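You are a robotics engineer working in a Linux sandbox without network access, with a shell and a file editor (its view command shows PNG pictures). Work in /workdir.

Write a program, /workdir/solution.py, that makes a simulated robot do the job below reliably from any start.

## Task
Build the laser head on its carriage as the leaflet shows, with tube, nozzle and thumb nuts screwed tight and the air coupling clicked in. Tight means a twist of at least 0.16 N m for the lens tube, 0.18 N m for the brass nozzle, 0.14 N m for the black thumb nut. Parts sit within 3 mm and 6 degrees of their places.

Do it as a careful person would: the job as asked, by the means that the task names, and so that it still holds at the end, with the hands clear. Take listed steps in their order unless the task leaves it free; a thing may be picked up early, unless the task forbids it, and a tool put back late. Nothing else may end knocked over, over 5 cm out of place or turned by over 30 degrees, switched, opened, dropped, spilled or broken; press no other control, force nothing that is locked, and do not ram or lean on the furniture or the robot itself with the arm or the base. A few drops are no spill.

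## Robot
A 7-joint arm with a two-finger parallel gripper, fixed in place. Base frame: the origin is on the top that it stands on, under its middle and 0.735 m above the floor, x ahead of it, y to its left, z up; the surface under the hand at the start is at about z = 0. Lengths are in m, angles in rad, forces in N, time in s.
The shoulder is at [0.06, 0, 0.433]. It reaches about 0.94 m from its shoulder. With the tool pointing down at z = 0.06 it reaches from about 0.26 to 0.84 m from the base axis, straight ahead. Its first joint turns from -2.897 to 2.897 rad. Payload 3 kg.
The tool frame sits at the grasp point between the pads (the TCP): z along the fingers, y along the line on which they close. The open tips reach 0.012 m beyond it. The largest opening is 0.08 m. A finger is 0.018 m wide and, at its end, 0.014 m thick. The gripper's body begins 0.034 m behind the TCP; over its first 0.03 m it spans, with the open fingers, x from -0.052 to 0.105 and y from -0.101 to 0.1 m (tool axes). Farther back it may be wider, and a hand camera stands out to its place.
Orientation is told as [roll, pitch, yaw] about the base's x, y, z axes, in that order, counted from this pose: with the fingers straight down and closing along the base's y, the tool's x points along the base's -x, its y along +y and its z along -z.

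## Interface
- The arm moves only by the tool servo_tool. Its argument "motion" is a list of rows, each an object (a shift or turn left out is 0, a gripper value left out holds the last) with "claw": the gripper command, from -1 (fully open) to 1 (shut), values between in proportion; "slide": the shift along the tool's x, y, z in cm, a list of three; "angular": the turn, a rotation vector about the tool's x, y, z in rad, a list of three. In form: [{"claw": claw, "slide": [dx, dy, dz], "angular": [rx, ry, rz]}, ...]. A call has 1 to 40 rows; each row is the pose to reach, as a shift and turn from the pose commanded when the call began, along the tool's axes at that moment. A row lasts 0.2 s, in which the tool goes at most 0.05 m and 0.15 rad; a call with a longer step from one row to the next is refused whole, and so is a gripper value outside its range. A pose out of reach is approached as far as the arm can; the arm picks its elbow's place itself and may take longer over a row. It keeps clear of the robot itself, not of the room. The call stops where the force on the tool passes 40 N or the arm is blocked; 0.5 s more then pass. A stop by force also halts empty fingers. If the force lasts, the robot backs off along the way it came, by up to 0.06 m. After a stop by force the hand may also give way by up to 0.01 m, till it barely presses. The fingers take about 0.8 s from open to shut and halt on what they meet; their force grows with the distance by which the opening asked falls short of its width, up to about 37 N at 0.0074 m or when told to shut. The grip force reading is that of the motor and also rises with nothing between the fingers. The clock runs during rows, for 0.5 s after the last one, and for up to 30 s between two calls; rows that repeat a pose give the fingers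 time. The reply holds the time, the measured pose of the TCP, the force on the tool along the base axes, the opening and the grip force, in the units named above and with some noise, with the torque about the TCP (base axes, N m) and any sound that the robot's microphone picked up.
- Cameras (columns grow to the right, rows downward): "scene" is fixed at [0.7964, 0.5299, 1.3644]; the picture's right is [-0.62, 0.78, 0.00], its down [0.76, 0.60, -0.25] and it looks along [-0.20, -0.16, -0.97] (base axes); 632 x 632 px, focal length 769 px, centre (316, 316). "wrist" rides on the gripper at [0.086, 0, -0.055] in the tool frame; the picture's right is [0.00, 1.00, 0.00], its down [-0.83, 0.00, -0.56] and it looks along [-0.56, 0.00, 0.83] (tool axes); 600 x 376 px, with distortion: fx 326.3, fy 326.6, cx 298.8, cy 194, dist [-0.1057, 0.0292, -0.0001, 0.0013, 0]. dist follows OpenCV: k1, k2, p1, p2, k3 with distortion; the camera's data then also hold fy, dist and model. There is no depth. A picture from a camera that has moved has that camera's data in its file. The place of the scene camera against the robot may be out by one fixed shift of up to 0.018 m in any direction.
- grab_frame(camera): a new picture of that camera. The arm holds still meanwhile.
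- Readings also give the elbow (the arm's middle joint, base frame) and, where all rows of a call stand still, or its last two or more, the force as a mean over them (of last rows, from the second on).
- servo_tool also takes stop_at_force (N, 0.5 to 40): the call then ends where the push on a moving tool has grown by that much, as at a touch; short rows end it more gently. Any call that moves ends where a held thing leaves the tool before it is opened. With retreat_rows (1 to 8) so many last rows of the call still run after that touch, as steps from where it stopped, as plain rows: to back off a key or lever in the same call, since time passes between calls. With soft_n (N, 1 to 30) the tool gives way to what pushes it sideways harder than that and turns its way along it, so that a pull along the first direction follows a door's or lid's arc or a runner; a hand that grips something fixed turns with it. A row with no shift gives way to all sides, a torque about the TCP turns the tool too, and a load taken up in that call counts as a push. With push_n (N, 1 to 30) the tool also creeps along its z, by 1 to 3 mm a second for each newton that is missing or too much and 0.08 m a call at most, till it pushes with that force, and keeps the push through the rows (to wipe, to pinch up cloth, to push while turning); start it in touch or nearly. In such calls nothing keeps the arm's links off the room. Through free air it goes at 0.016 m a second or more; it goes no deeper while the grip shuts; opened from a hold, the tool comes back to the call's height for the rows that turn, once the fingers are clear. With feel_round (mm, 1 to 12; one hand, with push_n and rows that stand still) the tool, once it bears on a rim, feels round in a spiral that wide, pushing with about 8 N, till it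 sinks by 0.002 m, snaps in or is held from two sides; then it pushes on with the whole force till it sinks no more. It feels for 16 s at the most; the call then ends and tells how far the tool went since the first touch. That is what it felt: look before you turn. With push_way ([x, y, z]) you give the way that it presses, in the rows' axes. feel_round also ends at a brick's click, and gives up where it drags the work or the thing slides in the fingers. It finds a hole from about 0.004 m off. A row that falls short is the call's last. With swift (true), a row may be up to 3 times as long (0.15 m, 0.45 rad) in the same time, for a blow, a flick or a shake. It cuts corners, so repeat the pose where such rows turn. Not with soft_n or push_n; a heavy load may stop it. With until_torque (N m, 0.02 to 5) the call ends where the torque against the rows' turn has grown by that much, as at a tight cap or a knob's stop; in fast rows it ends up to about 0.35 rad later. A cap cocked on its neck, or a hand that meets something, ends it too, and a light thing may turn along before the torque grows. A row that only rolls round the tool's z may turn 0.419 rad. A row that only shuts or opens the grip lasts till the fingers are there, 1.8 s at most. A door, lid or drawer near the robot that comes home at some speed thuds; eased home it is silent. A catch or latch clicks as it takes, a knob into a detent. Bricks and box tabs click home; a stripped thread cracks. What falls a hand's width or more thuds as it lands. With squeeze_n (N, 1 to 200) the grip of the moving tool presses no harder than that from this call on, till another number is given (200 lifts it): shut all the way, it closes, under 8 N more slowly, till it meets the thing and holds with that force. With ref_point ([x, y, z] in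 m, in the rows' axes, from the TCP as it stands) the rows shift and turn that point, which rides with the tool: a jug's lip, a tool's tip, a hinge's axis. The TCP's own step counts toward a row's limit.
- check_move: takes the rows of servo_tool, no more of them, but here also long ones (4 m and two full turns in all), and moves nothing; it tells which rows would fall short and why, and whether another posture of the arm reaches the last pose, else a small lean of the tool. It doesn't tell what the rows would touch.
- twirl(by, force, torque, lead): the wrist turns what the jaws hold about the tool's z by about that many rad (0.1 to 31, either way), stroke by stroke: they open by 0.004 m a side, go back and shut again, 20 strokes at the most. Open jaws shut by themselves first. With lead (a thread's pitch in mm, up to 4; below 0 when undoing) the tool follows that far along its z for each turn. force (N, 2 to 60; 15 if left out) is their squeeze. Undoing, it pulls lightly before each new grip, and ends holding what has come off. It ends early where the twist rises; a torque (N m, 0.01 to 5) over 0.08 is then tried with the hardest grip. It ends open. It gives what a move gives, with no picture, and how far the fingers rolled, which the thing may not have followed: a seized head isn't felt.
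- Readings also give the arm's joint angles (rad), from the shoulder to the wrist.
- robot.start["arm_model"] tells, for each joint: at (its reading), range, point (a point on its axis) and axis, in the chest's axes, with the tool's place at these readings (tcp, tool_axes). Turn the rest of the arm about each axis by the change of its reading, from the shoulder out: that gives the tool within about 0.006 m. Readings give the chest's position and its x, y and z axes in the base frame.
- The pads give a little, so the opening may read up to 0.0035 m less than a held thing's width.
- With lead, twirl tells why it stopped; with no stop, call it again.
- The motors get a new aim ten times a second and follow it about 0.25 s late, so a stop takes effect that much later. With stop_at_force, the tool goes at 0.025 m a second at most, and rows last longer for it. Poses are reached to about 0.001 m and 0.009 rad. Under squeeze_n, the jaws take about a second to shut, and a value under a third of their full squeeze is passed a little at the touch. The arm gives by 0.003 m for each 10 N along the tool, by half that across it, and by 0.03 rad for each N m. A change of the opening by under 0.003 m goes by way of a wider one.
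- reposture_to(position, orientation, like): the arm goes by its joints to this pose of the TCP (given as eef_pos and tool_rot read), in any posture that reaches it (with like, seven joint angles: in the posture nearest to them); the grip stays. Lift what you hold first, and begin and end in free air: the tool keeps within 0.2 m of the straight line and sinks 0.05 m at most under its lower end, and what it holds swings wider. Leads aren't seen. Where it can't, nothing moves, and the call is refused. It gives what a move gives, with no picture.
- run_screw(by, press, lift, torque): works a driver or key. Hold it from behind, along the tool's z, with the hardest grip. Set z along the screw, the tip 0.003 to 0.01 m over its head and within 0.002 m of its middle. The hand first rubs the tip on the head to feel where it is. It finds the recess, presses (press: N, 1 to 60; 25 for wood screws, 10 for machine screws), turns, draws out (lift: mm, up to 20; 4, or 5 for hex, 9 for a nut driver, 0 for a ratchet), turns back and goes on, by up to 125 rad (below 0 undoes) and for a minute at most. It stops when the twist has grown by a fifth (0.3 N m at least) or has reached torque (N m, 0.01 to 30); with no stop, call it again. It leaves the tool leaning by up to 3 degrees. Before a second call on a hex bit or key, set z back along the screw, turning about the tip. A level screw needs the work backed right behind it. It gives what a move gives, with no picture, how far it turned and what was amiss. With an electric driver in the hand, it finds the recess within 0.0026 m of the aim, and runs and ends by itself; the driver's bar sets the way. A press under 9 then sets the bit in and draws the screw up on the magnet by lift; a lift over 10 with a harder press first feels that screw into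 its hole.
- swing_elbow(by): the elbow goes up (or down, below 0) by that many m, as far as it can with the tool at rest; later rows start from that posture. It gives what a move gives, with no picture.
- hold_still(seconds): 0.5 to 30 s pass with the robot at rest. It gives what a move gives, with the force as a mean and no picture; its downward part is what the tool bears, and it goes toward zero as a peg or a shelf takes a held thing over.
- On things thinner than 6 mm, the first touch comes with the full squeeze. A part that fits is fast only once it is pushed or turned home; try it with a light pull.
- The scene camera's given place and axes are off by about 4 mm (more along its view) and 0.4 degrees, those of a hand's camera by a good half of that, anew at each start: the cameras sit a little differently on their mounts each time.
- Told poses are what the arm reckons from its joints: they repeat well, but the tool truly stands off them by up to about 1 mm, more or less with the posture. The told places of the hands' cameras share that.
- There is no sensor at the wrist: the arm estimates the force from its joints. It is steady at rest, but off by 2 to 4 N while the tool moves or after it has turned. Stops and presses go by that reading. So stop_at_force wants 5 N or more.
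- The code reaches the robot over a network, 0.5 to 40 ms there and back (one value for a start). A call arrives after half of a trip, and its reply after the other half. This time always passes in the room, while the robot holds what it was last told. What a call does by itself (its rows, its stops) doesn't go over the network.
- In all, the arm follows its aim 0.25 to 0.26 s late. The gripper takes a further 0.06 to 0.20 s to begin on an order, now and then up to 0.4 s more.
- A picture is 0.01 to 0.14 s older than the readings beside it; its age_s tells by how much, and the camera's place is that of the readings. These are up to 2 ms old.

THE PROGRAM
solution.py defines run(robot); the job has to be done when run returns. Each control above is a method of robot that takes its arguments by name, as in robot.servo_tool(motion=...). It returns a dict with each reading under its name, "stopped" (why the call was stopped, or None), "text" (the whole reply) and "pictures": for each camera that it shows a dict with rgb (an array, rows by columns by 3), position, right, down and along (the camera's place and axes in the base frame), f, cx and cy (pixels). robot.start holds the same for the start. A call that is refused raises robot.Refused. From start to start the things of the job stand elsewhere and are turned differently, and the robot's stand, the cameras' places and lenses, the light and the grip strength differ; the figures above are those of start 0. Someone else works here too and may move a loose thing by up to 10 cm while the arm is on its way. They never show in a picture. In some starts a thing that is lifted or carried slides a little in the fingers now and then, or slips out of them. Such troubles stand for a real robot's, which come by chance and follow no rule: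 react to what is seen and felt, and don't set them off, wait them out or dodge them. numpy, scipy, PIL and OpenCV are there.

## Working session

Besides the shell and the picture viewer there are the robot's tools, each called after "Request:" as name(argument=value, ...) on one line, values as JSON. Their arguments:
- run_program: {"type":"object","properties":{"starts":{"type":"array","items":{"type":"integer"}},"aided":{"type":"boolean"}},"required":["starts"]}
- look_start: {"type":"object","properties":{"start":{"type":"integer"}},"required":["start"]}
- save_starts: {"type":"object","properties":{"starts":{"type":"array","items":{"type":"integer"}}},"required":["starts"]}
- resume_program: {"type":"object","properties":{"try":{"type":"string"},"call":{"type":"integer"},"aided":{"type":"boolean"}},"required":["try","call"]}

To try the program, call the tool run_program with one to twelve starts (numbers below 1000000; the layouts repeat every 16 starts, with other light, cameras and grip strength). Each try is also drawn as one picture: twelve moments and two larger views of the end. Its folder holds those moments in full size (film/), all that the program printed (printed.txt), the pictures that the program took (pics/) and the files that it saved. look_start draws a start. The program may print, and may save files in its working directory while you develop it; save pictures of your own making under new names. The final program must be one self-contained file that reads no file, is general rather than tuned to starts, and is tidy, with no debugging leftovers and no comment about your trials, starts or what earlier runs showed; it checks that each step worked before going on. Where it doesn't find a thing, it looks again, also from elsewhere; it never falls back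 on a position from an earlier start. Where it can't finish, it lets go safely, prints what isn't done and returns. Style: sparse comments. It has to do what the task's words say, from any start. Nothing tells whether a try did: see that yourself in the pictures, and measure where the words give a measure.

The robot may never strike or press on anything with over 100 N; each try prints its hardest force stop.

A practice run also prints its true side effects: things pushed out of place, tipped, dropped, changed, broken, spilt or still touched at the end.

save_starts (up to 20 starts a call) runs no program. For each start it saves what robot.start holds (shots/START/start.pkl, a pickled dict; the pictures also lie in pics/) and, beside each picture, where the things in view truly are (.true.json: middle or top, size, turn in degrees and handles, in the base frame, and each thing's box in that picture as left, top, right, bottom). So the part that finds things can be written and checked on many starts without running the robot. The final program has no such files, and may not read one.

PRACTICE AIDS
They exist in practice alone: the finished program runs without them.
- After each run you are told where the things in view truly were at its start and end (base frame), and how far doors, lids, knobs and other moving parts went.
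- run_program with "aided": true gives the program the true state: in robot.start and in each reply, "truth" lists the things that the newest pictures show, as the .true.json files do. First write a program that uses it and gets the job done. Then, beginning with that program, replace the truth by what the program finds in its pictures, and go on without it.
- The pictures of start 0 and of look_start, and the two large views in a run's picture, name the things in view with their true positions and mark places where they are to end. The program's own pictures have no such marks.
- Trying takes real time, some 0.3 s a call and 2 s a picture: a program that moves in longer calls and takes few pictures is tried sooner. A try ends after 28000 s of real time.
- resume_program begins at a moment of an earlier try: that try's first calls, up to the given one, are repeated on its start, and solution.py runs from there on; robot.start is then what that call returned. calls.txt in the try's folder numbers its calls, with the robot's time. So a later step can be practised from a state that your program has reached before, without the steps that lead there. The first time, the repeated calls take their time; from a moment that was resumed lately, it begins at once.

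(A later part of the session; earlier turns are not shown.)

```bash
cd /workdir && ls -la . src dev runs && wc -l src/*.py && cat src/10_base.py src/20_view.py
```

```text
.:
total 80
drwxr-xr-x 10 agent agent  4096 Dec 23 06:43 .
drwxr-xr-x 22 root  root   4096 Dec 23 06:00 ..
drwxr-xr-x  2 agent agent  4096 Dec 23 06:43 __pycache__
drwxr-xr-x  2 agent agent  4096 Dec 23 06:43 dev
drwxr-xr-x  2 agent agent  4096 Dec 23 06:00 pics
drwxr-xr-x 11 agent agent  4096 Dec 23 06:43 runs
drwxr-xr-x 38 agent agent  4096 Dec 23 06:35 shots
-rw-r--r--  1 agent agent 40179 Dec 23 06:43 solution.py
drwxr-xr-x  2 agent agent  4096 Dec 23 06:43 src
drwxr-xr-x  3 agent agent  4096 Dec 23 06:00 start0
drwxr-xr-x  2 agent agent  4096 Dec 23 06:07 v

dev:
total 64
drwxr-xr-x  2 agent agent 4096 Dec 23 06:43 .
drwxr-xr-x 10 agent agent 4096 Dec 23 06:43 ..
-rw-r--r--  1 agent agent 2557 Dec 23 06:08 ba0.py
-rw-r--r--  1 agent agent 1316 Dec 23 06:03 base0.py
-rw-r--r--  1 agent agent 2124 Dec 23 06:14 base1.py
-rwxr-xr-x  1 agent agent  178 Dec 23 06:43 build.sh
-rw-r--r--  1 agent agent 1533 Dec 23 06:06 cam.py
-rw-r--r--  1 agent agent 2426 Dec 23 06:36 car.pkl
-rw-r--r--  1 agent agent 1086 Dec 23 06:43 collect.py
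-rw-r--r--  1 agent agent 1445 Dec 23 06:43 dbg.py
-rw-r--r--  1 agent agent 3353 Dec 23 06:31 geo.py
-rw-r--r--  1 agent agent 3394 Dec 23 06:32 geo_t.py
-rw-r--r--  1 agent agent  405 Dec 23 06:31 lib.py
-rw-r--r--  1 agent agent  638 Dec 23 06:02 sheet.py
-rw-r--r--  1 agent agent 1162 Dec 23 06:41 t1.py
-rw-r--r--  1 agent agent  714 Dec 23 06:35 t_car.py

runs:
total 44
drwxr-xr-x 11 agent agent 4096 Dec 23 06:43 .
drwxr-xr-x 10 agent agent 4096 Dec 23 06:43 ..
drwxr-xr-x  3 agent agent 4096 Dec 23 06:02 002_start1
drwxr-xr-x  4 agent agent 4096 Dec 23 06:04 003_start4
drwxr-xr-x  4 agent agent 4096 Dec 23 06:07 004_start4
drwxr-xr-x  4 agent agent 4096 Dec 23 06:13 005_start4
drwxr-xr-x  4 agent agent 4096 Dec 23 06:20 006_start4
drwxr-xr-x  4 agent agent 4096 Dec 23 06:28 007_start4
drwxr-xr-x  4 agent agent 4096 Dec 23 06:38 009_start14
drwxr-xr-x  4 agent agent 4096 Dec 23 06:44 010_start10
drwxr-xr-x  4 agent agent 4096 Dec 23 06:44 010_start12

src:
total 56
drwxr-xr-x  2 agent agent 4096 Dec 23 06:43 .
drwxr-xr-x 10 agent agent 4096 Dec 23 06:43 ..
-rw-r--r--  1 agent agent 2268 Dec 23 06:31 10_base.py
-rw-r--r--  1 agent agent 7315 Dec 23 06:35 20_view.py
-rw-r--r--  1 agent agent 5325 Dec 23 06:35 30_carriage.py
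-rw-r--r--  1 agent agent 5531 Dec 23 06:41 50_room.py
-rw-r--r--  1 agent agent 7908 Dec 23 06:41 60_arm.py
-rw-r--r--  1 agent agent 9301 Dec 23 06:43 70_cell.py
   77 src/10_base.py
  150 src/20_view.py
  102 src/30_carriage.py
  128 src/50_room.py
  169 src/60_arm.py
  168 src/70_cell.py
  794 total
"""Builds the laser head on its carriage in the order that the leaflet shows."""
import cv2
import numpy as np
from scipy import ndimage
from scipy.spatial.transform import Rotation

MM = 0.001
UP = np.array([0.0, 0.0, 1.0])


# ---------------------------------------------------------------- geometry

def unit(v):
    return v / np.maximum(np.linalg.norm(v, axis=-1, keepdims=True), 1e-12)


def wrap(angle):
    return (angle + np.pi) % (2 * np.pi) - np.pi


def turn(vector):
    return cv2.Rodrigues(np.asarray(vector, float))[0]


def turn_z(angle):
    c, s = np.cos(angle), np.sin(angle)
    return np.array([[c, -s, 0], [s, c, 0], [0, 0, 1.0]])


def heading(angle):
    return np.array([np.cos(angle), np.sin(angle), 0.0])


def bearing(v):
    return float(np.arctan2(v[1], v[0]))


def at_height(p, z):
    return np.array([p[0], p[1], z])


def apart(a, b):
    return float(np.hypot(a[0] - b[0], a[1] - b[1]))


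def circle(centre, radius, count):
    """Points and tangents of a level circle."""
    a = (np.arange(count) + 0.5) * 2 * np.pi / count
    out = np.c_[np.cos(a), np.sin(a), 0 * a]
    return np.asarray(centre) + radius * out, np.c_[-out[:, 1], out[:, 0], 0 * a]


def along_edges(corners, step, closed=True):
    """Points and tangents along a polygon."""
    corners = np.asarray(corners, float)
    ends = np.roll(corners, -1, 0) if closed else corners[1:]
    points, tangents = [], []
    for a, b in zip(corners, ends):
        n = max(1, int(np.linalg.norm(b - a) / step))
        points.append(a + np.outer((np.arange(n) + 0.5) / n, b - a))
        tangents.append(np.tile(unit(b - a), (n, 1)))
    return np.vstack(points), np.vstack(tangents)


def octagon(x, y0, y1, cut, z):
    return np.array([[-x + cut, y0, z], [x - cut, y0, z], [x, y0 + cut, z], [x, y1 - cut, z],
                     [x - cut, y1, z], [-x + cut, y1, z], [-x, y1 - cut, z], [-x, y0 + cut, z]])


def behind_box(points, eye, low, high):
    """Which points the box hides from the eye."""
    d = eye - points
    d = np.where(np.abs(d) < 1e-9, 1e-9, d)
    a, b = (np.asarray(low) - points) / d, (np.asarray(high) - points) / d
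    enter, leave = np.minimum(a, b).max(-1), np.maximum(a, b).min(-1)
    return (enter < leave) & (leave > 1e-3) & (enter < 1)


# ---------------------------------------------------------------- pictures

class View:
    """A picture with its camera; `fix` is the shift and turn that correct the camera's told place."""

    def __init__(self, picture, fix=None, hand=None):
        self.rgb = picture["rgb"]
        self.size = np.array(self.rgb.shape[1::-1])
        self.focal = np.array([picture["f"], picture.get("fy", picture["f"])])
        self.centre = np.array([picture["cx"], picture["cy"]])
        self.dist = np.array(picture.get("dist", np.zeros(5)), float)
        self.told_eye = np.array(picture["position"], float)
        u, _, vt = np.linalg.svd(np.array([picture["right"], picture["down"], picture["along"]], float))
        self.told_axes = u @ vt
        self.hand = hand
        self.light = cv2.GaussianBlur((self.rgb.astype(np.float32) / 255) ** 2.2, (0, 0), 0.6)
        self.correct(np.zeros(6) if fix is None else fix)
        self.clear = np.ones(self.rgb.shape[:2], np.uint8)
        if hand is not None:
            self.mask_fingers()

    def correct(self, fix):
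        self.eye = self.told_eye + fix[:3] @ self.told_axes
        self.axes = turn(fix[3:6]) @ self.told_axes

    def mask_fingers(self):
        tcp, axes, opening = self.hand
        sections = [(0.0135, 0.0105, 0.0155), (-0.011, 0.0105, 0.0165), (-0.034, 0.012, 0.029)]
        for side in (-1, 1):
            rings = [[[x, side * (opening / 2 + y), z] for x in (-wide, wide) for y in (-0.002, thick)]
                     for z, wide, thick in sections]
            for a, b in zip(rings, rings[1:]):
                hull = cv2.convexHull(self.project(tcp + np.array(a + b) @ axes.T).astype(np.int32))
                cv2.fillConvexPoly(self.clear, hull, 0)

    def project(self, points):
        c = (np.asarray(points, float) - self.eye) @ self.axes.T
        depth = np.maximum(c[..., 2], 1e-3)
        x, y = np.clip(c[..., 0] / depth, -3, 3), np.clip(c[..., 1] / depth, -3, 3)
        k1, k2, p1, p2, k3 = self.dist
        r2 = x * x + y * y
        gain = 1 + r2 * (k1 + r2 * (k2 + r2 * k3))
        u = x * gain + 2 * p1 * x * y + p2 * (r2 + 2 * x * x)
        v = y * gain + 2 * p2 * x * y + p1 * (r2 + 2 * y * y)
        return np.stack([u, v], -1) * self.focal + self.centre

    def rays(self, pixels):
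        flat = ((np.asarray(pixels, float) - self.centre) / self.focal).reshape(-1, 1, 2)
        ideal = cv2.undistortPoints(flat, np.eye(3), self.dist).reshape(-1, 2)
        return unit(np.c_[ideal, np.ones(len(ideal))] @ self.axes)

    def on_level(self, pixels, z):
        d = self.rays(pixels)
        return self.eye + d * ((z - self.eye[2]) / np.minimum(d[:, 2], -1e-3))[:, None]

    def shows(self, pixels, border=3):
        inside = ((pixels >= border) & (pixels < self.size - border)).all(-1)
        u, v = np.moveaxis(np.clip(pixels, 0, self.size - 1).astype(int), -1, 0)
        return inside & (self.clear[v, u] > 0)

    def pixel_size(self, point):
        return float((point - self.eye) @ self.axes[2] / self.focal[0])


def sample(image, pixels, border=cv2.BORDER_REPLICATE):
    pixels = pixels.astype(np.float32)
    return cv2.remap(image, pixels[..., 0], pixels[..., 1], cv2.INTER_LINEAR, borderMode=border)


def edge_profiles(view, points, tangents, reach):
    """Contrast across projected model edges, from -reach to reach pixels."""
    pixels = view.project(points)
    way = unit(view.project(points + 1e-4 * tangents) - pixels)
    normal = np.c_[-way[:, 1], way[:, 0]]
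    steps = np.arange(-reach - 1.0, reach + 1.01, 0.5)
    line = pixels[:, None] + steps[None, :, None] * normal[:, None]
    values = sum(sample(view.light, line + k * way[:, None]) for k in (-1, 0, 1)) / 3
    rise = np.linalg.norm(values[:, 2:] - values[:, :-2], axis=-1)
    return pixels, normal, steps[1:-1], rise, rise / (np.linalg.norm(values[:, 1:-1], axis=-1) + 0.04)


def match_edges(view, points, tangents, reach):
    """For each model point the picture's edge beside it, and how clear that is."""
    pixels, normal, steps, rise, contrast = edge_profiles(view, points, tangents, reach)
    peaks = (rise[:, 1:-1] >= rise[:, :-2]) & (rise[:, 1:-1] > rise[:, 2:])
    merit = peaks * np.sqrt(contrast[:, 1:-1]) * np.exp(-0.5 * (steps[1:-1] / (0.7 * reach)) ** 2)
    rows, best = np.arange(len(points)), merit.argmax(1) + 1
    a, b, c = (rise[rows, best + k] for k in (-1, 0, 1))
    offset = steps[best] + 0.25 * np.clip((a - c) / np.minimum(a - 2 * b + c, -1e-9), -1, 1)
    weight = np.clip((contrast[rows, best] - 0.025) / 0.09, 0, 1) * (merit.max(1) > 0) * view.shows(pixels)
    return pixels + offset[:, None] * normal, normal, weight


def fit_edges(views, outline, place, start, spread, reaches):
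    """Moves a model till its edges lie on those of the views.

    outline(x, view) gives visible edge points and tangents in the model's frame, place(x, view) that frame.
    Returns the parameters and, for each view, the share of the edges that were found.
    """
    start, spread = np.asarray(start, float), np.asarray(spread, float)
    x, shares = start.copy(), [0.0] * len(views)
    for reach in reaches:
        matches = []
        for k, view in enumerate(views):
            origin, axes = place(x, view)
            points, tangents = outline(x, view)
            seen = view.shows(view.project(origin + points @ axes.T))
            if seen.sum() >= 6:
                found = match_edges(view, origin + points[seen] @ axes.T, tangents[seen] @ axes.T, reach)
                matches.append((k, points[seen]) + found)
        if not matches:
            break

        def misses(y):
            out = []
            for k, points, target, normal, _ in matches:
                origin, axes = place(y, views[k])
                out.append(((views[k].project(origin + points @ axes.T) - target) * normal).sum(1))
            return out

        miss = np.concatenate(misses(x))
        slope = np.stack([np.concatenate(misses(x + d)) - miss for d in np.diag(spread) * 1e-3], 1) * 1e3
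        clarity = np.concatenate([m[4] for m in matches])
        step = np.zeros(len(x))
        for scale in (0.6, 0.4, 0.3, 0.3):
            weight = clarity / (1 + ((miss + slope @ step) / max(0.45, scale * reach)) ** 2) ** 2
            normal_matrix = slope.T @ (slope * weight[:, None]) + np.eye(len(x))
            step = -np.linalg.solve(normal_matrix, slope.T @ (weight * miss) + (x - start) / spread)
        x = x + step * spread
        for match, left in zip(matches, misses(x)):
            shares[match[0]] = float(np.mean(match[4] * (np.abs(left) < 0.9)))
    for view in views:
        place(x, view)
    return x, shares


def level_map(view, image, low, shape, step, z):
    """The image as seen from above on the level z (rows run along y), and where it is known."""
    x, y = np.meshgrid(low[0] + step * np.arange(shape[0]), low[1] + step * np.arange(shape[1]))
    points = np.stack([x, y, np.full_like(x, z)], -1)
    pixels = view.project(points)
    return sample(image, pixels), view.shows(pixels, 1) & ((points - view.eye) @ view.axes[2] > 0.03)


def tints(light):
    """Log ratios red/green and blue/green, and log brightness."""
    logs = np.log(light + 0.003)
    return np.stack([logs[..., 0] - logs[..., 1], logs[..., 2] - logs[..., 1], logs[..., 1]], -1)
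```

```bash
cd /workdir && cat src/30_carriage.py src/50_room.py
```

```text
# ---------------------------------------------------------------- the carriage
# Its frame: origin on the bench under its middle, x to the right and y to the back as the leaflet draws it.

BASE = octagon(0.085, -0.0795, 0.0795, 0.0095, 0.008)
PLATE = octagon(0.064, -0.056, 0.058, 0.009, 0.0335)
BLOCK = octagon(0.058, 0.0, 0.052, 0.003, 0.060)
STUDS = [(-0.038, -0.034), (0.038, -0.034)]
SLOT, BOSS, POINTER_HOLE, AIR_HOLE = (-0.044, 0.026), (0.0, 0.026), (0.044, 0.039), (0.044, 0.013)
STUD_TOP = 0.066


def carriage_outline(eye, bare=True):
    """The carriage's edges that show from the eye."""
    pieces = []
    for corners, only_far in ((BASE, True), (PLATE, True), (BLOCK, False)):
        points, tangents = along_edges(corners, 0.004)
        far = ((eye - points) * np.cross(tangents, UP)).sum(1) < 0
        pieces.append((points[far | (not only_far)], tangents[far | (not only_far)]))
    pieces += [circle((a * 0.074, b * 0.066, 0.0083), 0.005, 16) for a in (-1, 1) for b in (-1, 1)]
    if bare:
        pieces.append(circle((*BOSS, 0.068), 0.007, 24))
    points, tangents = (np.vstack(z) for z in zip(*pieces))
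    hidden = behind_box(points, eye, (-0.059, -0.001, 0.034), (0.059, 0.053, 0.0595)) & (points[:, 2] < 0.05)
    hidden |= behind_box(points, eye, (-0.066, -0.058, 0.02), (0.066, 0.06, 0.034)) & (points[:, 2] < 0.02)
    return points[~hidden], tangents[~hidden]


def fit_carriage(views, pose, spread, reaches, fix=None, fix_spread=None, bare=True):
    """Refines the carriage's pose (x, y, z, yaw) and, with fix_spread, the camera's correction as well."""
    def place(x, view):
        if fix_spread is not None:
            view.correct(x[4:])
        return x[:3], turn_z(x[3])

    def outline(x, view):
        return carriage_outline((view.eye - x[:3]) @ turn_z(x[3]), bare)

    if fix_spread is not None:
        pose, spread = np.r_[pose, fix], np.r_[spread, fix_spread]
    return fit_edges(views, outline, place, pose, spread, reaches)


def bench_tint(view):
    """The tint of the green bench: the commonest green one."""
    tint = tints(view.light)[view.clear > 0]
    green = tint[(tint[:, 0] < -0.25) & (tint[:, 1] < 0.1) & (tint[:, 2] > -4)]
    return np.median(green, 0) if len(green) > 500 else np.array([-0.7, -0.45, -1.5])


def guess_carriage(view):
    """The carriage's pose from one wide view and the share of its edges found there."""
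    step, low, shape, half = 0.004, (-0.3, -0.9), (330, 450), 32
    tint = tints(cv2.GaussianBlur(view.light, (0, 0), 0.8)) - bench_tint(view)
    teal = np.clip((tint[..., 1] - 0.12) / 0.3, 0, 1) * np.clip((tint[..., 1] - tint[..., 0] - 0.15) / 0.4, 0, 1)
    green = np.clip(1.5 - np.hypot(tint[..., 0] / 0.45, tint[..., 1] / 0.22), 0, 1)
    maps = []
    for image in (teal, green):
        level, known = level_map(view, image.astype(np.float32), low, shape, step, 0.008)
        maps.append(level * known)
    blob = cv2.blur(maps[0], (45, 45)) * np.minimum(cv2.blur(maps[1], (75, 75)), 0.3)
    guesses = []
    for row, column in peaks_of(blob, 3, 30):
        centre = np.array([low[0] + column * step, low[1] + row * step, 0.0])
        windows = [cv2.getRectSubPix(m, (2 * half + 41, 2 * half + 41), (float(column), float(row))) for m in maps]
        for yaw in np.radians(np.arange(0, 360, 5)):
            def drawn(*outlines):
                points = np.vstack(outlines) @ turn_z(yaw).T
                eye = view.eye - centre
                points = eye + (points - eye) * ((0.008 - eye[2]) / (points[:, 2] - eye[2]))[:, None]
                mask = np.zeros((2 * half + 1, 2 * half + 1), np.float32)
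                hull = cv2.convexHull(np.round((points[:, :2] / step + half) * 16).astype(np.int32))
                return cv2.fillConvexPoly(mask, hull, 1.0, shift=4)

            base, around = drawn(BASE), drawn(BASE * (1.18, 1.18, 1))
            body = np.maximum(drawn(PLATE, PLATE * (1, 1, 0.7)), drawn(BLOCK, BLOCK * (1, 1, 0.55)))
            rim, outside = base * (1 - body), around * (1 - base) * (1 - body)
            weights = (rim / rim.sum() - 0.5 * body / body.sum() - 0.5 * outside / outside.sum(),
                       0.5 * outside / outside.sum() - 0.5 * body / body.sum() - 0.2 * rim / rim.sum())
            score = sum(cv2.matchTemplate(w, t, cv2.TM_CCORR) for w, t in zip(windows, weights))
            _, best, _, (du, dv) = cv2.minMaxLoc(score)
            guesses.append((best, centre[0] + (du - 20) * step, centre[1] + (dv - 20) * step, 0.0, yaw))
    tried, results = [], []
    for _, *pose in sorted(guesses, reverse=True):
        if len(tried) < 8 and all(apart(pose, t) > 0.04 or abs(wrap(pose[3] - t[3])) > 0.3 for t in tried):
            tried.append(pose)
            pose, (share,) = fit_carriage([view], pose, (0.01, 0.01, 0.004, 0.1), (5, 4, 3, 2, 2))
            results.append((share, pose))
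    share, pose = max(results, key=lambda r: r[0], default=(0.0, None))
    return pose, share


def peaks_of(image, count, radius):
    image, found = image.copy(), []
    for _ in range(count):
        row, column = np.unravel_index(image.argmax(), image.shape)
        if image[row, column] <= 0:
            break
        found.append((row, column))
        image[max(row - radius, 0):row + radius, max(column - radius, 0):column + radius] = 0
    return found


# ---------------------------------------------------------------- the hand among its obstacles

TOOL_DOWN = np.diag([-1.0, 1.0, -1.0])
TIP = 0.012


class Pose:
    """A place of the TCP; yaw turns the tool about the vertical, tilt then raises its camera side."""

    def __init__(self, p, yaw, tilt=0.0):
        self.p, self.yaw, self.tilt = np.array(p, float), float(yaw), float(tilt)
        self.axes = turn_z(yaw) @ turn((0, tilt, 0)) @ TOOL_DOWN

    def shifted(self, by):
        return Pose(self.p + by, self.yaw, self.tilt)

    def at(self, p):
        return Pose(p, self.yaw, self.tilt)


def box_points(low, high, step):
    """Points on the faces of a box."""
    axes = [np.linspace(a, b, max(2, int(np.ceil((b - a) / step)) + 1)) for a, b in zip(low, high)]
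    points = np.stack(np.meshgrid(*axes), -1).reshape(-1, 3)
    return points[(np.isclose(points, low) | np.isclose(points, high)).any(1)]


HAND_BODY = np.vstack([
    box_points((-0.019, -0.101, -0.100), (0.019, 0.101, -0.035), 0.02),
    box_points((-0.052, -0.015, -0.081), (-0.030, 0.015, -0.044), 0.015),
    (0.089, 0, -0.067) + box_points((-0.0125, -0.014, -0.0125), (0.0125, 0.014, 0.0125), 0.014) @ turn((0, 0.6, 0)),
    circle((0, 0, -0.108), 0.045, 14)[0], circle((0, 0, -0.14), 0.045, 14)[0],
    box_points((-0.02, -0.086, -0.135), (0.03, -0.05, -0.108), 0.03)])
FINGER = np.vstack([box_points((-0.009, 0, -0.006), (0.009, 0.014, TIP), 0.006),
                    box_points((-0.010, 0.010, -0.020), (0.010, 0.021, -0.016), 0.01),
                    box_points((-0.0105, 0.010, -0.034), (0.0105, 0.027, -0.026), 0.01)])


def finger_points(opening):
    one = FINGER + (0, opening / 2, 0)
    return np.vstack([one, one * (1, -1, 1)])


class Box:
    def __init__(self, origin, axes, low, high):
        low, high = np.array(low, float), np.array(high, float)
        self.middle, self.axes, self.half = origin + axes @ (low + high) / 2, axes, (high - low) / 2
        self.radius = float(np.linalg.norm(self.half))

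    def distance(self, points):
        d = np.abs((points - self.middle) @ self.axes) - self.half
        return np.linalg.norm(np.maximum(d, 0), axis=-1) + np.minimum(d.max(-1), 0)


class Cylinder:
    def __init__(self, foot, radius, height, axis=UP):
        self.middle, self.axis, self.half = foot + axis * height / 2, axis, np.array([radius, height / 2])
        self.radius = float(np.linalg.norm(self.half))

    def distance(self, points):
        rel = points - self.middle
        lengthwise = rel @ self.axis
        across = np.linalg.norm(rel - lengthwise[..., None] * self.axis, axis=-1)
        d = np.stack([across, np.abs(lengthwise)], -1) - self.half
        return np.linalg.norm(np.maximum(d, 0), axis=-1) + np.minimum(d.max(-1), 0)


def gap(points, solids):
    """For each set of points (the last axis but one) its least distance from the solids, 0.1 m at most."""
    middle = points.mean(-2)
    reach = np.linalg.norm(points - middle[..., None, :], axis=-1).max(-1)
    least = np.full(points.shape[:-2], 0.1)
    for solid in solids:
        near = solid.distance(middle) - reach < least
        if near.any():
            least[near] = np.minimum(least[near], solid.distance(points[near]).min(-1))
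    return least


def carried(poses, points):
    """Points of the tool's frame at each pose."""
    return np.array([pose.p for pose in poses])[:, None] + points @ np.array([pose.axes.T for pose in poses])


LEAFLET_WIDTH, LEAFLET_LENGTH, LEAFLET_LEAN = 0.42, 0.305, 0.49


def greenness(view):
    """How much each pixel looks like the bench, in light or shade."""
    tint = tints(cv2.GaussianBlur(view.light, (0, 0), 1.0)) - bench_tint(view)
    return (np.clip((0.5 - tint[..., 0]) / 0.2, 0, 1) * np.clip((0.55 - np.abs(tint[..., 1])) / 0.2, 0, 1)
            * np.clip(tint[..., 2] + 3.5, 0, 1)).astype(np.float32)


class Bench:
    """A map of where the bare bench has been seen."""
    LOW, SHAPE, STEP = np.array([-0.3, -1.0]), (350, 500), 0.004

    def __init__(self):
        self.green = np.zeros(self.SHAPE[::-1], np.float32)

    def add(self, view):
        level, known = level_map(view, greenness(view), self.LOW, self.SHAPE, self.STEP, 0.0)
        self.green = np.maximum(self.green, level * known)

    def at(self, points):
        cells = (np.asarray(points)[..., :2] - self.LOW) / self.STEP
        flat = cells.reshape(-1, 2)
        values = ndimage.map_coordinates(self.green, flat.T[::-1], order=1)
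        return values.reshape(cells.shape[:-1])

    def find_leaflet(self, origin, axes):
        """The middle of the leaflet's foot behind the carriage, its axes, and how well it shows."""
        row = np.linspace(-0.2, 0.2, 21)
        inside = np.array([[x, y, 0] for x in row for y in (0.006, 0.016)])
        before = np.array([[x, y, 0] for x in row for y in (-0.006, -0.016)])
        beside = np.array([[s * x, y, 0] for s in (-1, 1) for x in (0.222, 0.235) for y in (0.004, 0.012)])
        feet = np.array([[x, y, 0] for x in np.arange(-0.25, 0.25, 0.008) for y in np.arange(0.09, 0.33, 0.004)])
        feet, best = origin + feet @ axes.T, (-9.0, None, None)
        for yaw in np.radians(np.arange(-16, 17, 2)):
            frame = axes @ turn_z(yaw)
            a, b, c = (self.at(feet[:, None] + z @ frame.T).mean(1) for z in (inside, before, beside))
            score = b - a + 0.25 * c
            if score.max() > best[0]:
                best = (float(score.max()), feet[score.argmax()], frame)
        return best[1], best[2], best[0]
```

```bash
cd /workdir && cat src/60_arm.py src/70_cell.py dev/build.sh dev/dbg.py dev/collect.py dev/lib.py
```

```text
# ---------------------------------------------------------------- the arm

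class Trouble(Exception):
    """A step did not work."""


class Kinematics:
    def __init__(self, start):
        model = start["arm_model"]
        origin, frame = np.array(start["chest position"]), np.array(start["chest axes"]).T
        self.zero, self.limits = np.array(model["at"]), np.array(model["range"])
        self.points = origin + np.array(model["point"]) @ frame.T
        self.axes = unit(np.array(model["axis"]) @ frame.T)
        self.tcp = origin + frame @ np.array(model["tcp"])
        self.tool = Rotation.from_euler("xyz", start["tool_rot"]).as_matrix() @ TOOL_DOWN
        self.shoulder = self.points[0]

    def forward(self, q):
        """TCP, tool axes, joint points and joint axes for each row of joint angles."""
        frame, shift = np.tile(np.eye(3), (len(q), 1, 1)), np.zeros((len(q), 3))
        points, axes = [], []
        for k in range(7):
            points.append(shift + frame @ self.points[k])
            axes.append(frame @ self.axes[k])
            frame = frame @ Rotation.from_rotvec(np.outer(q[:, k] - self.zero[k], self.axes[k])).as_matrix()
            shift = points[-1] - frame @ self.points[k]
        return shift + frame @ self.tcp, frame @ self.tool, np.stack(points, 1), np.stack(axes, 1)

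    def azimuth(self, p):
        return bearing(p - self.shoulder)

    def twist(self, pose):
        """The tool's yaw against the arm's direction, as the last joint has to give it."""
        middle = -self.limits[6].mean()
        return middle + wrap(pose.yaw - self.azimuth(pose.p) - middle)

    def solve(self, poses, slack=0.06):
        """Elbow-up postures for the poses: whether each is in reach, its joint angles and joint points."""
        goal, goal_axes = np.array([pose.p for pose in poses]), np.array([pose.axes for pose in poses])
        q = np.array([[self.azimuth(pose.p), 0.6, 0, 2.0, 0, 0.6, -self.twist(pose)] for pose in poses])
        low, high = self.limits[:, 0] + slack, self.limits[:, 1] - slack
        low[3] = 0.6
        mobility = np.array([1, 1, 0.15, 1, 1, 1, 1])
        for _ in range(40):
            q = np.clip(q, low, high)
            tcp, tool, points, axes = self.forward(q)
            miss = np.c_[goal - tcp, 0.3 * Rotation.from_matrix(goal_axes @ tool.transpose(0, 2, 1)).as_rotvec()]
            if np.abs(miss).max() < 2e-4:
                break
            slope = np.concatenate([np.cross(axes, tcp[:, None] - points), 0.3 * axes], 2) * mobility[:, None]
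            square = slope.transpose(0, 2, 1) @ slope + 1e-4 * np.eye(6)
            step = (slope @ np.linalg.solve(square, miss[..., None]))[..., 0] * mobility
            q = q + step / np.maximum(1, np.abs(step).max(1, keepdims=True) / 0.4)
        return np.abs(miss).max(1) < 8e-4, q, points

    @staticmethod
    def link_gap(points, solids):
        """The distance of the forearm and wrist from the solids and from the bench."""
        elbow, wrist, flange = points[:, 3], points[:, 4], points[:, 6]
        least = np.full(len(points), 0.1)
        balls = [(wrist, 0.085), (flange, 0.06)] + [(wrist + t * (elbow - wrist), 0.075) for t in (0.25, 0.5, 0.75)]
        for middle, radius in balls:
            least = np.minimum(least, middle[:, 2] - radius)
            for solid in solids:
                least = np.minimum(least, solid.distance(middle) - radius)
        return least


class Arm:
    """Moves the tool and keeps track of the pose that it was last told."""

    def __init__(self, robot):
        self.robot, self.state = robot, robot.start
        self.kin = Kinematics(robot.start)
        self.fix = np.zeros(6)
        self.resync()

    @property
    def tcp(self):
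        return np.array(self.state["eef_pos"], float)

    @property
    def axes(self):
        return Rotation.from_euler("xyz", self.state["tool_rot"]).as_matrix() @ TOOL_DOWN

    @property
    def opening(self):
        return float(self.state["opening"])

    @property
    def pose(self):
        """The told pose, without any roll."""
        level = self.aim_axes @ TOOL_DOWN
        yaw = bearing(level[:, 1]) - np.pi / 2
        tilt = float(np.arctan2(-level[2, 0], level[2, 2]))
        return Pose(self.aim, yaw, tilt if abs(tilt) > 0.03 else 0.0)

    def resync(self):
        self.aim, self.aim_axes, self.agreed = self.tcp, self.axes, 1

    def call(self, name, **arguments):
        self.state = getattr(self.robot, name)(**arguments)
        return self.state

    def rows(self, poses):
        return [{"slide": ((pose.p - self.aim) @ self.aim_axes * 100).tolist(),
                 "angular": Rotation.from_matrix(self.aim_axes.T @ pose.axes).as_rotvec().tolist()} for pose in poses]

    def follow(self, poses, opening=None, free=True, **options):
        """Runs through the poses, one to a row; True if it got to the last."""
        while poses:
            turned = np.cumsum([abs(wrap(b.yaw - a.yaw)) for a, b in zip([self.pose] + poses, poses[:40])])
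            count = max(1, int((turned < 2.8).sum()))
            rows, end, poses = self.rows(poses[:count]), poses[count - 1], poses[count:]
            if opening is not None:
                rows[0]["claw"] = float(np.clip(1 - opening / 0.04, -1, 1))
            reply = self.call("servo_tool", motion=rows, **options)
            if reply["stopped"] or "out of reach" in reply["text"] or np.linalg.norm(self.tcp - end.p) > 0.008:
                self.resync()
                return False
            self.aim, self.aim_axes = end.p.copy(), end.axes
            if free:
                # The joints stick, so the measured poses tell the told one only on average.
                self.agreed = min(self.agreed + 1, 5)
                lean = Rotation.from_matrix(self.axes @ self.aim_axes.T).as_rotvec()
                self.aim = self.aim + (self.tcp - self.aim) / self.agreed
                self.aim_axes = turn(lean / self.agreed) @ self.aim_axes
        return True

    def steps(self, a, b, pace=0.04, swing=False):
        """Poses from a to b, on a straight line or swinging round the shoulder."""
        kin = self.kin
        round_by = wrap(kin.azimuth(b.p) - kin.azimuth(a.p))
        yaw_by = kin.twist(b) - kin.twist(a) + round_by if swing else wrap(b.yaw - a.yaw)
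        radii = [apart(pose.p, kin.shoulder) for pose in (a, b)]
        length = np.linalg.norm(b.p - a.p)
        if swing:
            length = np.linalg.norm([max(radii) * round_by, radii[1] - radii[0], b.p[2] - a.p[2]])
        count = int(np.ceil(max(length / pace, np.hypot(yaw_by, b.tilt - a.tilt) / 0.125, 1)))
        shares = np.arange(1, count + 1) / count
        if count > 2:
            shares = np.r_[0.4 / count, shares[:-1], 1 - 0.35 / count, 1]
        poses = []
        for t in shares:
            p = a.p + t * (b.p - a.p)
            if swing:
                out = (radii[0] + t * (radii[1] - radii[0])) * heading(kin.azimuth(a.p) + t * round_by)
                p = at_height(kin.shoulder + out, p[2])
            poses.append(Pose(p, a.yaw + t * yaw_by, a.tilt + t * (b.tilt - a.tilt)))
        return poses

    def move(self, goal, pace=0.03, **options):
        return self.follow(self.steps(self.pose, goal, pace), **options)

    def feel(self, goal, force=6.0):
        """Goes slowly toward the goal; True if it touched something on the way."""
        return not self.move(goal, 0.005, free=False, stop_at_force=force)

    def jaws(self, opening, **options):
        self.call("servo_tool", motion=[{"claw": float(np.clip(1 - opening / 0.04, -1, 1))}], **options)

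    def in_reach(self, poses):
        return "fall short" not in self.robot.check_move(motion=self.rows(poses))["text"]

    def look(self):
        picture = self.robot.grab_frame(camera="wrist")["pictures"]["wrist"]
        return View(picture, self.fix, (self.tcp, self.axes, self.opening))


# ---------------------------------------------------------------- finding the way round the bench

CAMERA_AT, CAMERA_WAY = np.array([0.086, 0, -0.055]), np.array([-0.56, 0, 0.83])
CAMERA_SPREAD = (0.003, 0.003, 0.004, 0.004, 0.004, 0.004)
ROBOT_STAND = Box(np.zeros(3), np.eye(3), (-0.25, -0.132, 0.069), (0.151, 0.212, 0.101))
ROBOT_TRUNK = [Cylinder(np.array([0.06, 0, 0.1]), 0.07, 0.4), Cylinder(np.array([0.02, 0.04, 0]), 0.11, 0.07)]


class Cell:
    """The robot at its bench: what stands where, and how to get about."""

    def __init__(self, robot):
        self.robot, self.arm, self.bench = robot, Arm(robot), Bench()
        self.origin, self.frame = None, None
        self.leaflet, self.fixtures, self.parts, self.fitted = [], [], [], []
        self.load = np.zeros((0, 3))

    def spot(self, xy, z):
        return self.origin + self.frame @ (xy[0], xy[1], z)

    def solids(self, without=None):
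        solids = [ROBOT_STAND] + ROBOT_TRUNK + self.leaflet + self.fixtures + self.fitted
        return solids + [part.solid() for part in self.parts if part is not without]

    def room(self, poses, opening, without=None, load=None):
        """For each pose the least distance of the hand and its load from the things around."""
        solids = self.solids(without)
        low = np.vstack([finger_points(opening), self.load if load is None else load])
        body = carried(poses, HAND_BODY)
        return np.minimum(np.minimum(gap(body, solids), body[..., 2].min(1)), gap(carried(poses, low), solids))

    def reachable(self, poses, slack=0.06):
        ok, _, points = self.arm.kin.solve(poses, slack)
        return ok & (self.arm.kin.link_gap(points, self.leaflet) > 0.004)

    def route(self, goal, opening, pace):
        """The lowest clear way from here to the goal."""
        arm, start = self.arm, self.arm.pose
        wanted = min(0.016, self.room([start, goal], opening).min() - 0.001)
        hub = arm.kin.shoulder + 0.5 * heading(arm.kin.azimuth(self.spot((0, -0.12), 0)))
        best = (-1.0, None)
        for by_hub in (False, True):
            for height in (0.0, 0.085, 0.11, 0.14, 0.18, 0.24, 0.33):
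                stops = [pose.at(at_height(pose.p, max(pose.p[2], height))) for pose in (start, goal)]
                if by_hub:
                    turns = [arm.kin.twist(pose) + arm.kin.azimuth(hub) for pose in stops]
                    stops[1:1] = [Pose(at_height(hub, max(height, 0.1)), yaw) for yaw in turns]
                poses, stops = [], [start] + stops + [goal]
                for a, b in zip(stops, stops[1:]):
                    if np.linalg.norm(a.p - b.p) + abs(wrap(a.yaw - b.yaw)) + abs(a.tilt - b.tilt) > 1e-5:
                        poses += arm.steps(a, b, pace, swing=True) + [b]
                poses = poses or [goal]
                between = [a.at((a.p + b.p) / 2) for a, b in zip(poses, poses[1:])]
                room = self.room(poses + between, opening).min()
                if room > best[0] and self.reachable(poses, 0.0).all():
                    best = (room, poses)
                    if room >= wanted:
                        return poses
        if best[0] < min(wanted, 0.004):
            raise Trouble("there is no clear way")
        return best[1]

    def travel(self, goal, opening=None, pace=0.04):
        """Goes to the goal through free air; True if it arrived."""
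        arm = self.arm
        width = max(arm.opening, opening or 0)
        for _ in range(2):
            if arm.follow(self.route(goal, width, pace), opening):
                if abs(arm.state["joint angles"][2]) > 0.45 and self.room([goal], width)[0] > 0.02:
                    arm.call("swing_elbow", by=0.2)
                return True
            if arm.state["stopped"]:
                break
        return False

    def in_sight(self, eye, points, without=None):
        line = points[:, None] + np.linspace(0.08, 1, 30)[:, None] * (eye - points)[:, None]
        return gap(line, self.solids(without)) > 0

    def outlook(self, point, distance, without=None, avoid=(), tilts=(0.0, 0.3, -0.3, 0.55)):
        """A near pose from which the hand's camera sees the point, from another side than the avoided eyes."""
        arm, options = self.arm, []
        for tilt in tilts:
            for yaw in arm.kin.azimuth(point) + np.radians(np.arange(-105, 200, 15)):
                axes = Pose(point, yaw, tilt).axes
                for far, aside in ((1.0, 0.0), (1.3, 0.0), (1.3, 0.25)):
                    eye = point - far * distance * axes @ unit(CAMERA_WAY + (-aside, 0, -aside * 0.6))
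                    pose = Pose(eye - axes @ CAMERA_AT, yaw, tilt)
                    cost = 0.25 * abs(arm.kin.twist(pose) - arm.kin.twist(arm.pose)) + 2 * abs(tilt)
                    cost += 3 * (far - 1) + 2 * aside
                    cost += sum(20 * max(0, unit(eye - point) @ unit(other - point) - 0.8) for other in avoid)
                    options.append((cost, pose, eye))
        options.sort(key=lambda option: option[0])
        for chunk in (options[:40], options[40:]):
            poses = [option[1] for option in chunk]
            good = self.reachable(poses, 0.1) & (self.room(poses, 0.08) > 0.015)
            for _, pose, eye in (option for option, ok in zip(chunk, good) if ok):
                if pose.p[2] > 0.06 and self.in_sight(eye, point[None] + 0.004 * UP, without)[0]:
                    return pose
        return None

    def overview(self):
        return View(self.robot.grab_frame(camera="scene")["pictures"]["scene"], self.scene_fix)

    def find_carriage(self):
        """Finds the carriage roughly; the arm gives way and looks itself if the fixed camera does not show it."""
        arm, scene = self.arm, View(self.robot.start["pictures"]["scene"])
        pose, share = guess_carriage(scene)
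        self.bench.add(scene)
        for azimuth in (0.0, 0.8, -0.8, 1.4, -1.4):
            if share > 0.6:
                break
            high = arm.pose.at(at_height(arm.tcp, max(0.4, arm.tcp[2])))
            goal = Pose(at_height(arm.kin.shoulder + 0.33 * heading(azimuth), 0.42), azimuth, 0.1)
            arm.follow(arm.steps(arm.pose, high) + arm.steps(high, goal, swing=True))
            scene = View(self.robot.grab_frame(camera="scene")["pictures"]["scene"])
            self.bench.add(scene)
            pose, share = max((guess_carriage(scene), guess_carriage(arm.look()), (pose, share)), key=lambda g: g[1])
        if share < 0.5:
            raise Trouble("the carriage was not found")
        self.set_carriage(pose * (1, 1, 0, 1))
        return scene

    def set_carriage(self, pose):
        self.origin, self.frame = pose[:3], turn_z(pose[3])
        boxes = [((-0.085, -0.08, 0), (0.085, 0.08, 0.009)), ((-0.064, -0.056, 0), (0.064, 0.058, 0.034)),
                 ((-0.058, 0, 0), (0.058, 0.052, 0.06)), ((0.171, 0.073, 0), (0.269, 0.119, 0.016))]
        self.fixtures = [Box(self.origin, self.frame, low, high) for low, high in boxes]
        self.fixtures += [Cylinder(self.spot(BOSS, 0), 0.011, 0.068)]
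        self.fixtures += [Cylinder(self.spot(stud, 0), 0.004, STUD_TOP) for stud in STUDS]
        foot, frame, score = self.bench.find_leaflet(at_height(self.origin, 0), self.frame)
        half = LEAFLET_WIDTH / 2 + (0.008 if score > 0.7 else 0.15)
        self.leaflet = [Box(foot, frame @ turn((-LEAFLET_LEAN, 0, 0)), (-half, 0, -0.01), (half, 0.1, LEAFLET_LENGTH)),
                        Box(foot, frame, (-2, 0.19, 0), (2, 1, 1.5))]

    def calibrate(self, scene):
        """Measures the carriage from all round, and with it the errors of both cameras."""
        arm, views = self.arm, []
        rough = np.r_[self.origin, bearing(self.frame[:, 0])]
        pose, middle = rough, self.spot((0, 0), 0.035)
        twists = np.radians([-90, 0, 90, 180])
        for twist in twists[::1 if arm.kin.twist(arm.pose) < np.pi / 4 else -1]:
            yaw = arm.kin.azimuth(middle) + twist
            axes = Pose(middle, yaw).axes
            distance = 0.2 if views else 0.25
            if not self.travel(Pose(middle - axes @ (distance * CAMERA_WAY + CAMERA_AT), yaw), 0.08):
                raise Trouble("the hand did not get over the carriage")
            views.append(arm.look())
            if len(views) == 1:
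                starts = [rough + (x, y, 0, 0) for x in np.arange(-2, 3) * 0.009 for y in np.arange(-2, 3) * 0.009]
                fits = [fit_carriage(views, s, (0.01, 0.01, 0.004, 0.03), (8, 5, 3, 2)) for s in starts]
                pose = max(fits, key=lambda fit: fit[1][0])[0] * (1, 1, 0, 1)
                middle = at_height(pose, 0.035)
            x, shares = fit_carriage(views, pose * (1, 1, 0, 1), (0.01, 0.01, 0.0001, 0.03), (12, 8, 6, 4, 3, 2, 2),
                                     arm.fix, CAMERA_SPREAD)
            pose, arm.fix = x[:4], x[4:]
        if min(shares) < 0.5:
            raise Trouble("the carriage was not seen clearly")
        seen, _ = fit_carriage([scene], rough, (0.01, 0.01, 0.008, 0.02), (4, 3, 2, 2))
        self.scene_fix = np.r_[scene.told_axes @ (pose[:3] - seen[:3]), 0, 0, 0]
        scene.correct(self.scene_fix)
        self.bench = Bench()
        for view in views + [scene]:
            self.bench.add(view)
        self.set_carriage(pose)
        return views

#!/bin/bash
# build.sh [extra files]: concatenates src into solution.py
cd /workdir; cat src/[0-9]*.py "$@" > solution.py; python3 -m py_compile solution.py && wc -l solution.py

import pickle as _pk, time as _tm
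_log=open("log.txt","w")
def log(*a): _log.write(" ".join(str(x) for x in a)+"\n"); _log.flush()
np.set_printoptions(precision=4,suppress=True,linewidth=200)
class Tap:
    """Records pictures and calls."""
    def __init__(s,r):
        s.r=r; s.start=r.start; s.Refused=r.Refused; s.n=0; s.last=r.start; s.tag=''; s.truth=r.start.get('truth')
    def __getattr__(s,name):
        f=getattr(s.r,name)
        def g(**kw):
            r=f(**kw); s.n+=1
            if r.get('truth') is not None: s.truth=r['truth']
            if name=='grab_frame':
                pic=r['pictures'][kw['camera']]
                _pk.dump(dict(pic=pic,cam=kw['camera'],truth=r.get('truth'),tag=s.tag,state={k:v for k,v in s.last.items() if k not in('pictures','truth')}),open(f'g{s.n:04d}.pkl','wb'))
                log(f'  #{s.n} picture',kw['camera'],s.tag)
            elif name!='check_move':
                s.last=r; l=r
                extra=[x[:120] for x in l['text'].split('\n') if not x.startswith(('time','eef_pos','tool_rot','force','ft_torque','opening','grasp_force','joint','elbow','chest','mean'))]
                log(f'  #{s.n}',name[:5],len(kw.get('motion',[])),{k:v for k,v in kw.items() if k!='motion'} or '',l['time'],l['eef_pos'],l['tool_rot'],'F',l['force'],'o',l['opening'],l['grasp_force'],extra or '')
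            else: log(f'  #{s.n} check',r['text'][:200])
            return r
        return g
class P0:
    def __init__(s,t): s.t=t; s.c=np.array(t['centre'])
    def solid(s): return Cylinder(at_height(s.c,0),max(s.t['size'][:2])/2,s.t['foot_top_z'][1])
def run(robot):
    robot=Tap(robot); c=Cell(robot)
    sc=c.find_carriage(); robot.tag='cal'; c.calibrate(sc)
    _pk.dump(dict(fix=c.arm.fix,scene_fix=c.scene_fix,origin=c.origin,frame=c.frame,leaflet=[(b.middle,b.axes,b.half) for b in c.leaflet]),open('cal.pkl','wb'))
    log('cal',c.origin,np.degrees(bearing(c.frame[:,0])),c.arm.fix,c.scene_fix)
    c.parts=[P0(t) for t in robot.start['truth'] if t['name'] not in('leaflet','drilled block')]
    robot.tag='scene'; c.overview()
    for xy in ((0.25,0.0),(0.1,-0.2),(-0.25,-0.1)):
        g=c.outlook(c.spot(xy,0),0.36,tilts=(0.3,0.0,-0.3))
        if g is None: log('no outlook'); continue
        robot.tag='wide'; c.travel(g); c.arm.look()
    for p in sorted(c.parts,key=lambda p:c.arm.kin.azimuth(p.c)):
        g=c.outlook(p.c,0.16,without=p)
        if g is None: log('no outlook',p.t); continue
        robot.tag='near '+p.t['name']; c.travel(g); c.arm.look()
import glob, pickle, json, sys, time
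for f in sorted(glob.glob('/workdir/src/[0-9]*.py')): exec(compile(open(f).read(),f,'exec'))
from cam import grid, up, load
def dots(view,pts,k=3,im=None,col=(255,255,0)):
    if im is None: im=up(view.rgb,k)
    for u,v in view.project(pts):
        cv2.circle(im,(int(round(((u+0.5)*k-0.5)*16)),int(round(((v+0.5)*k-0.5)*16))),12,col,-1,cv2.LINE_AA,4)
    return im
```

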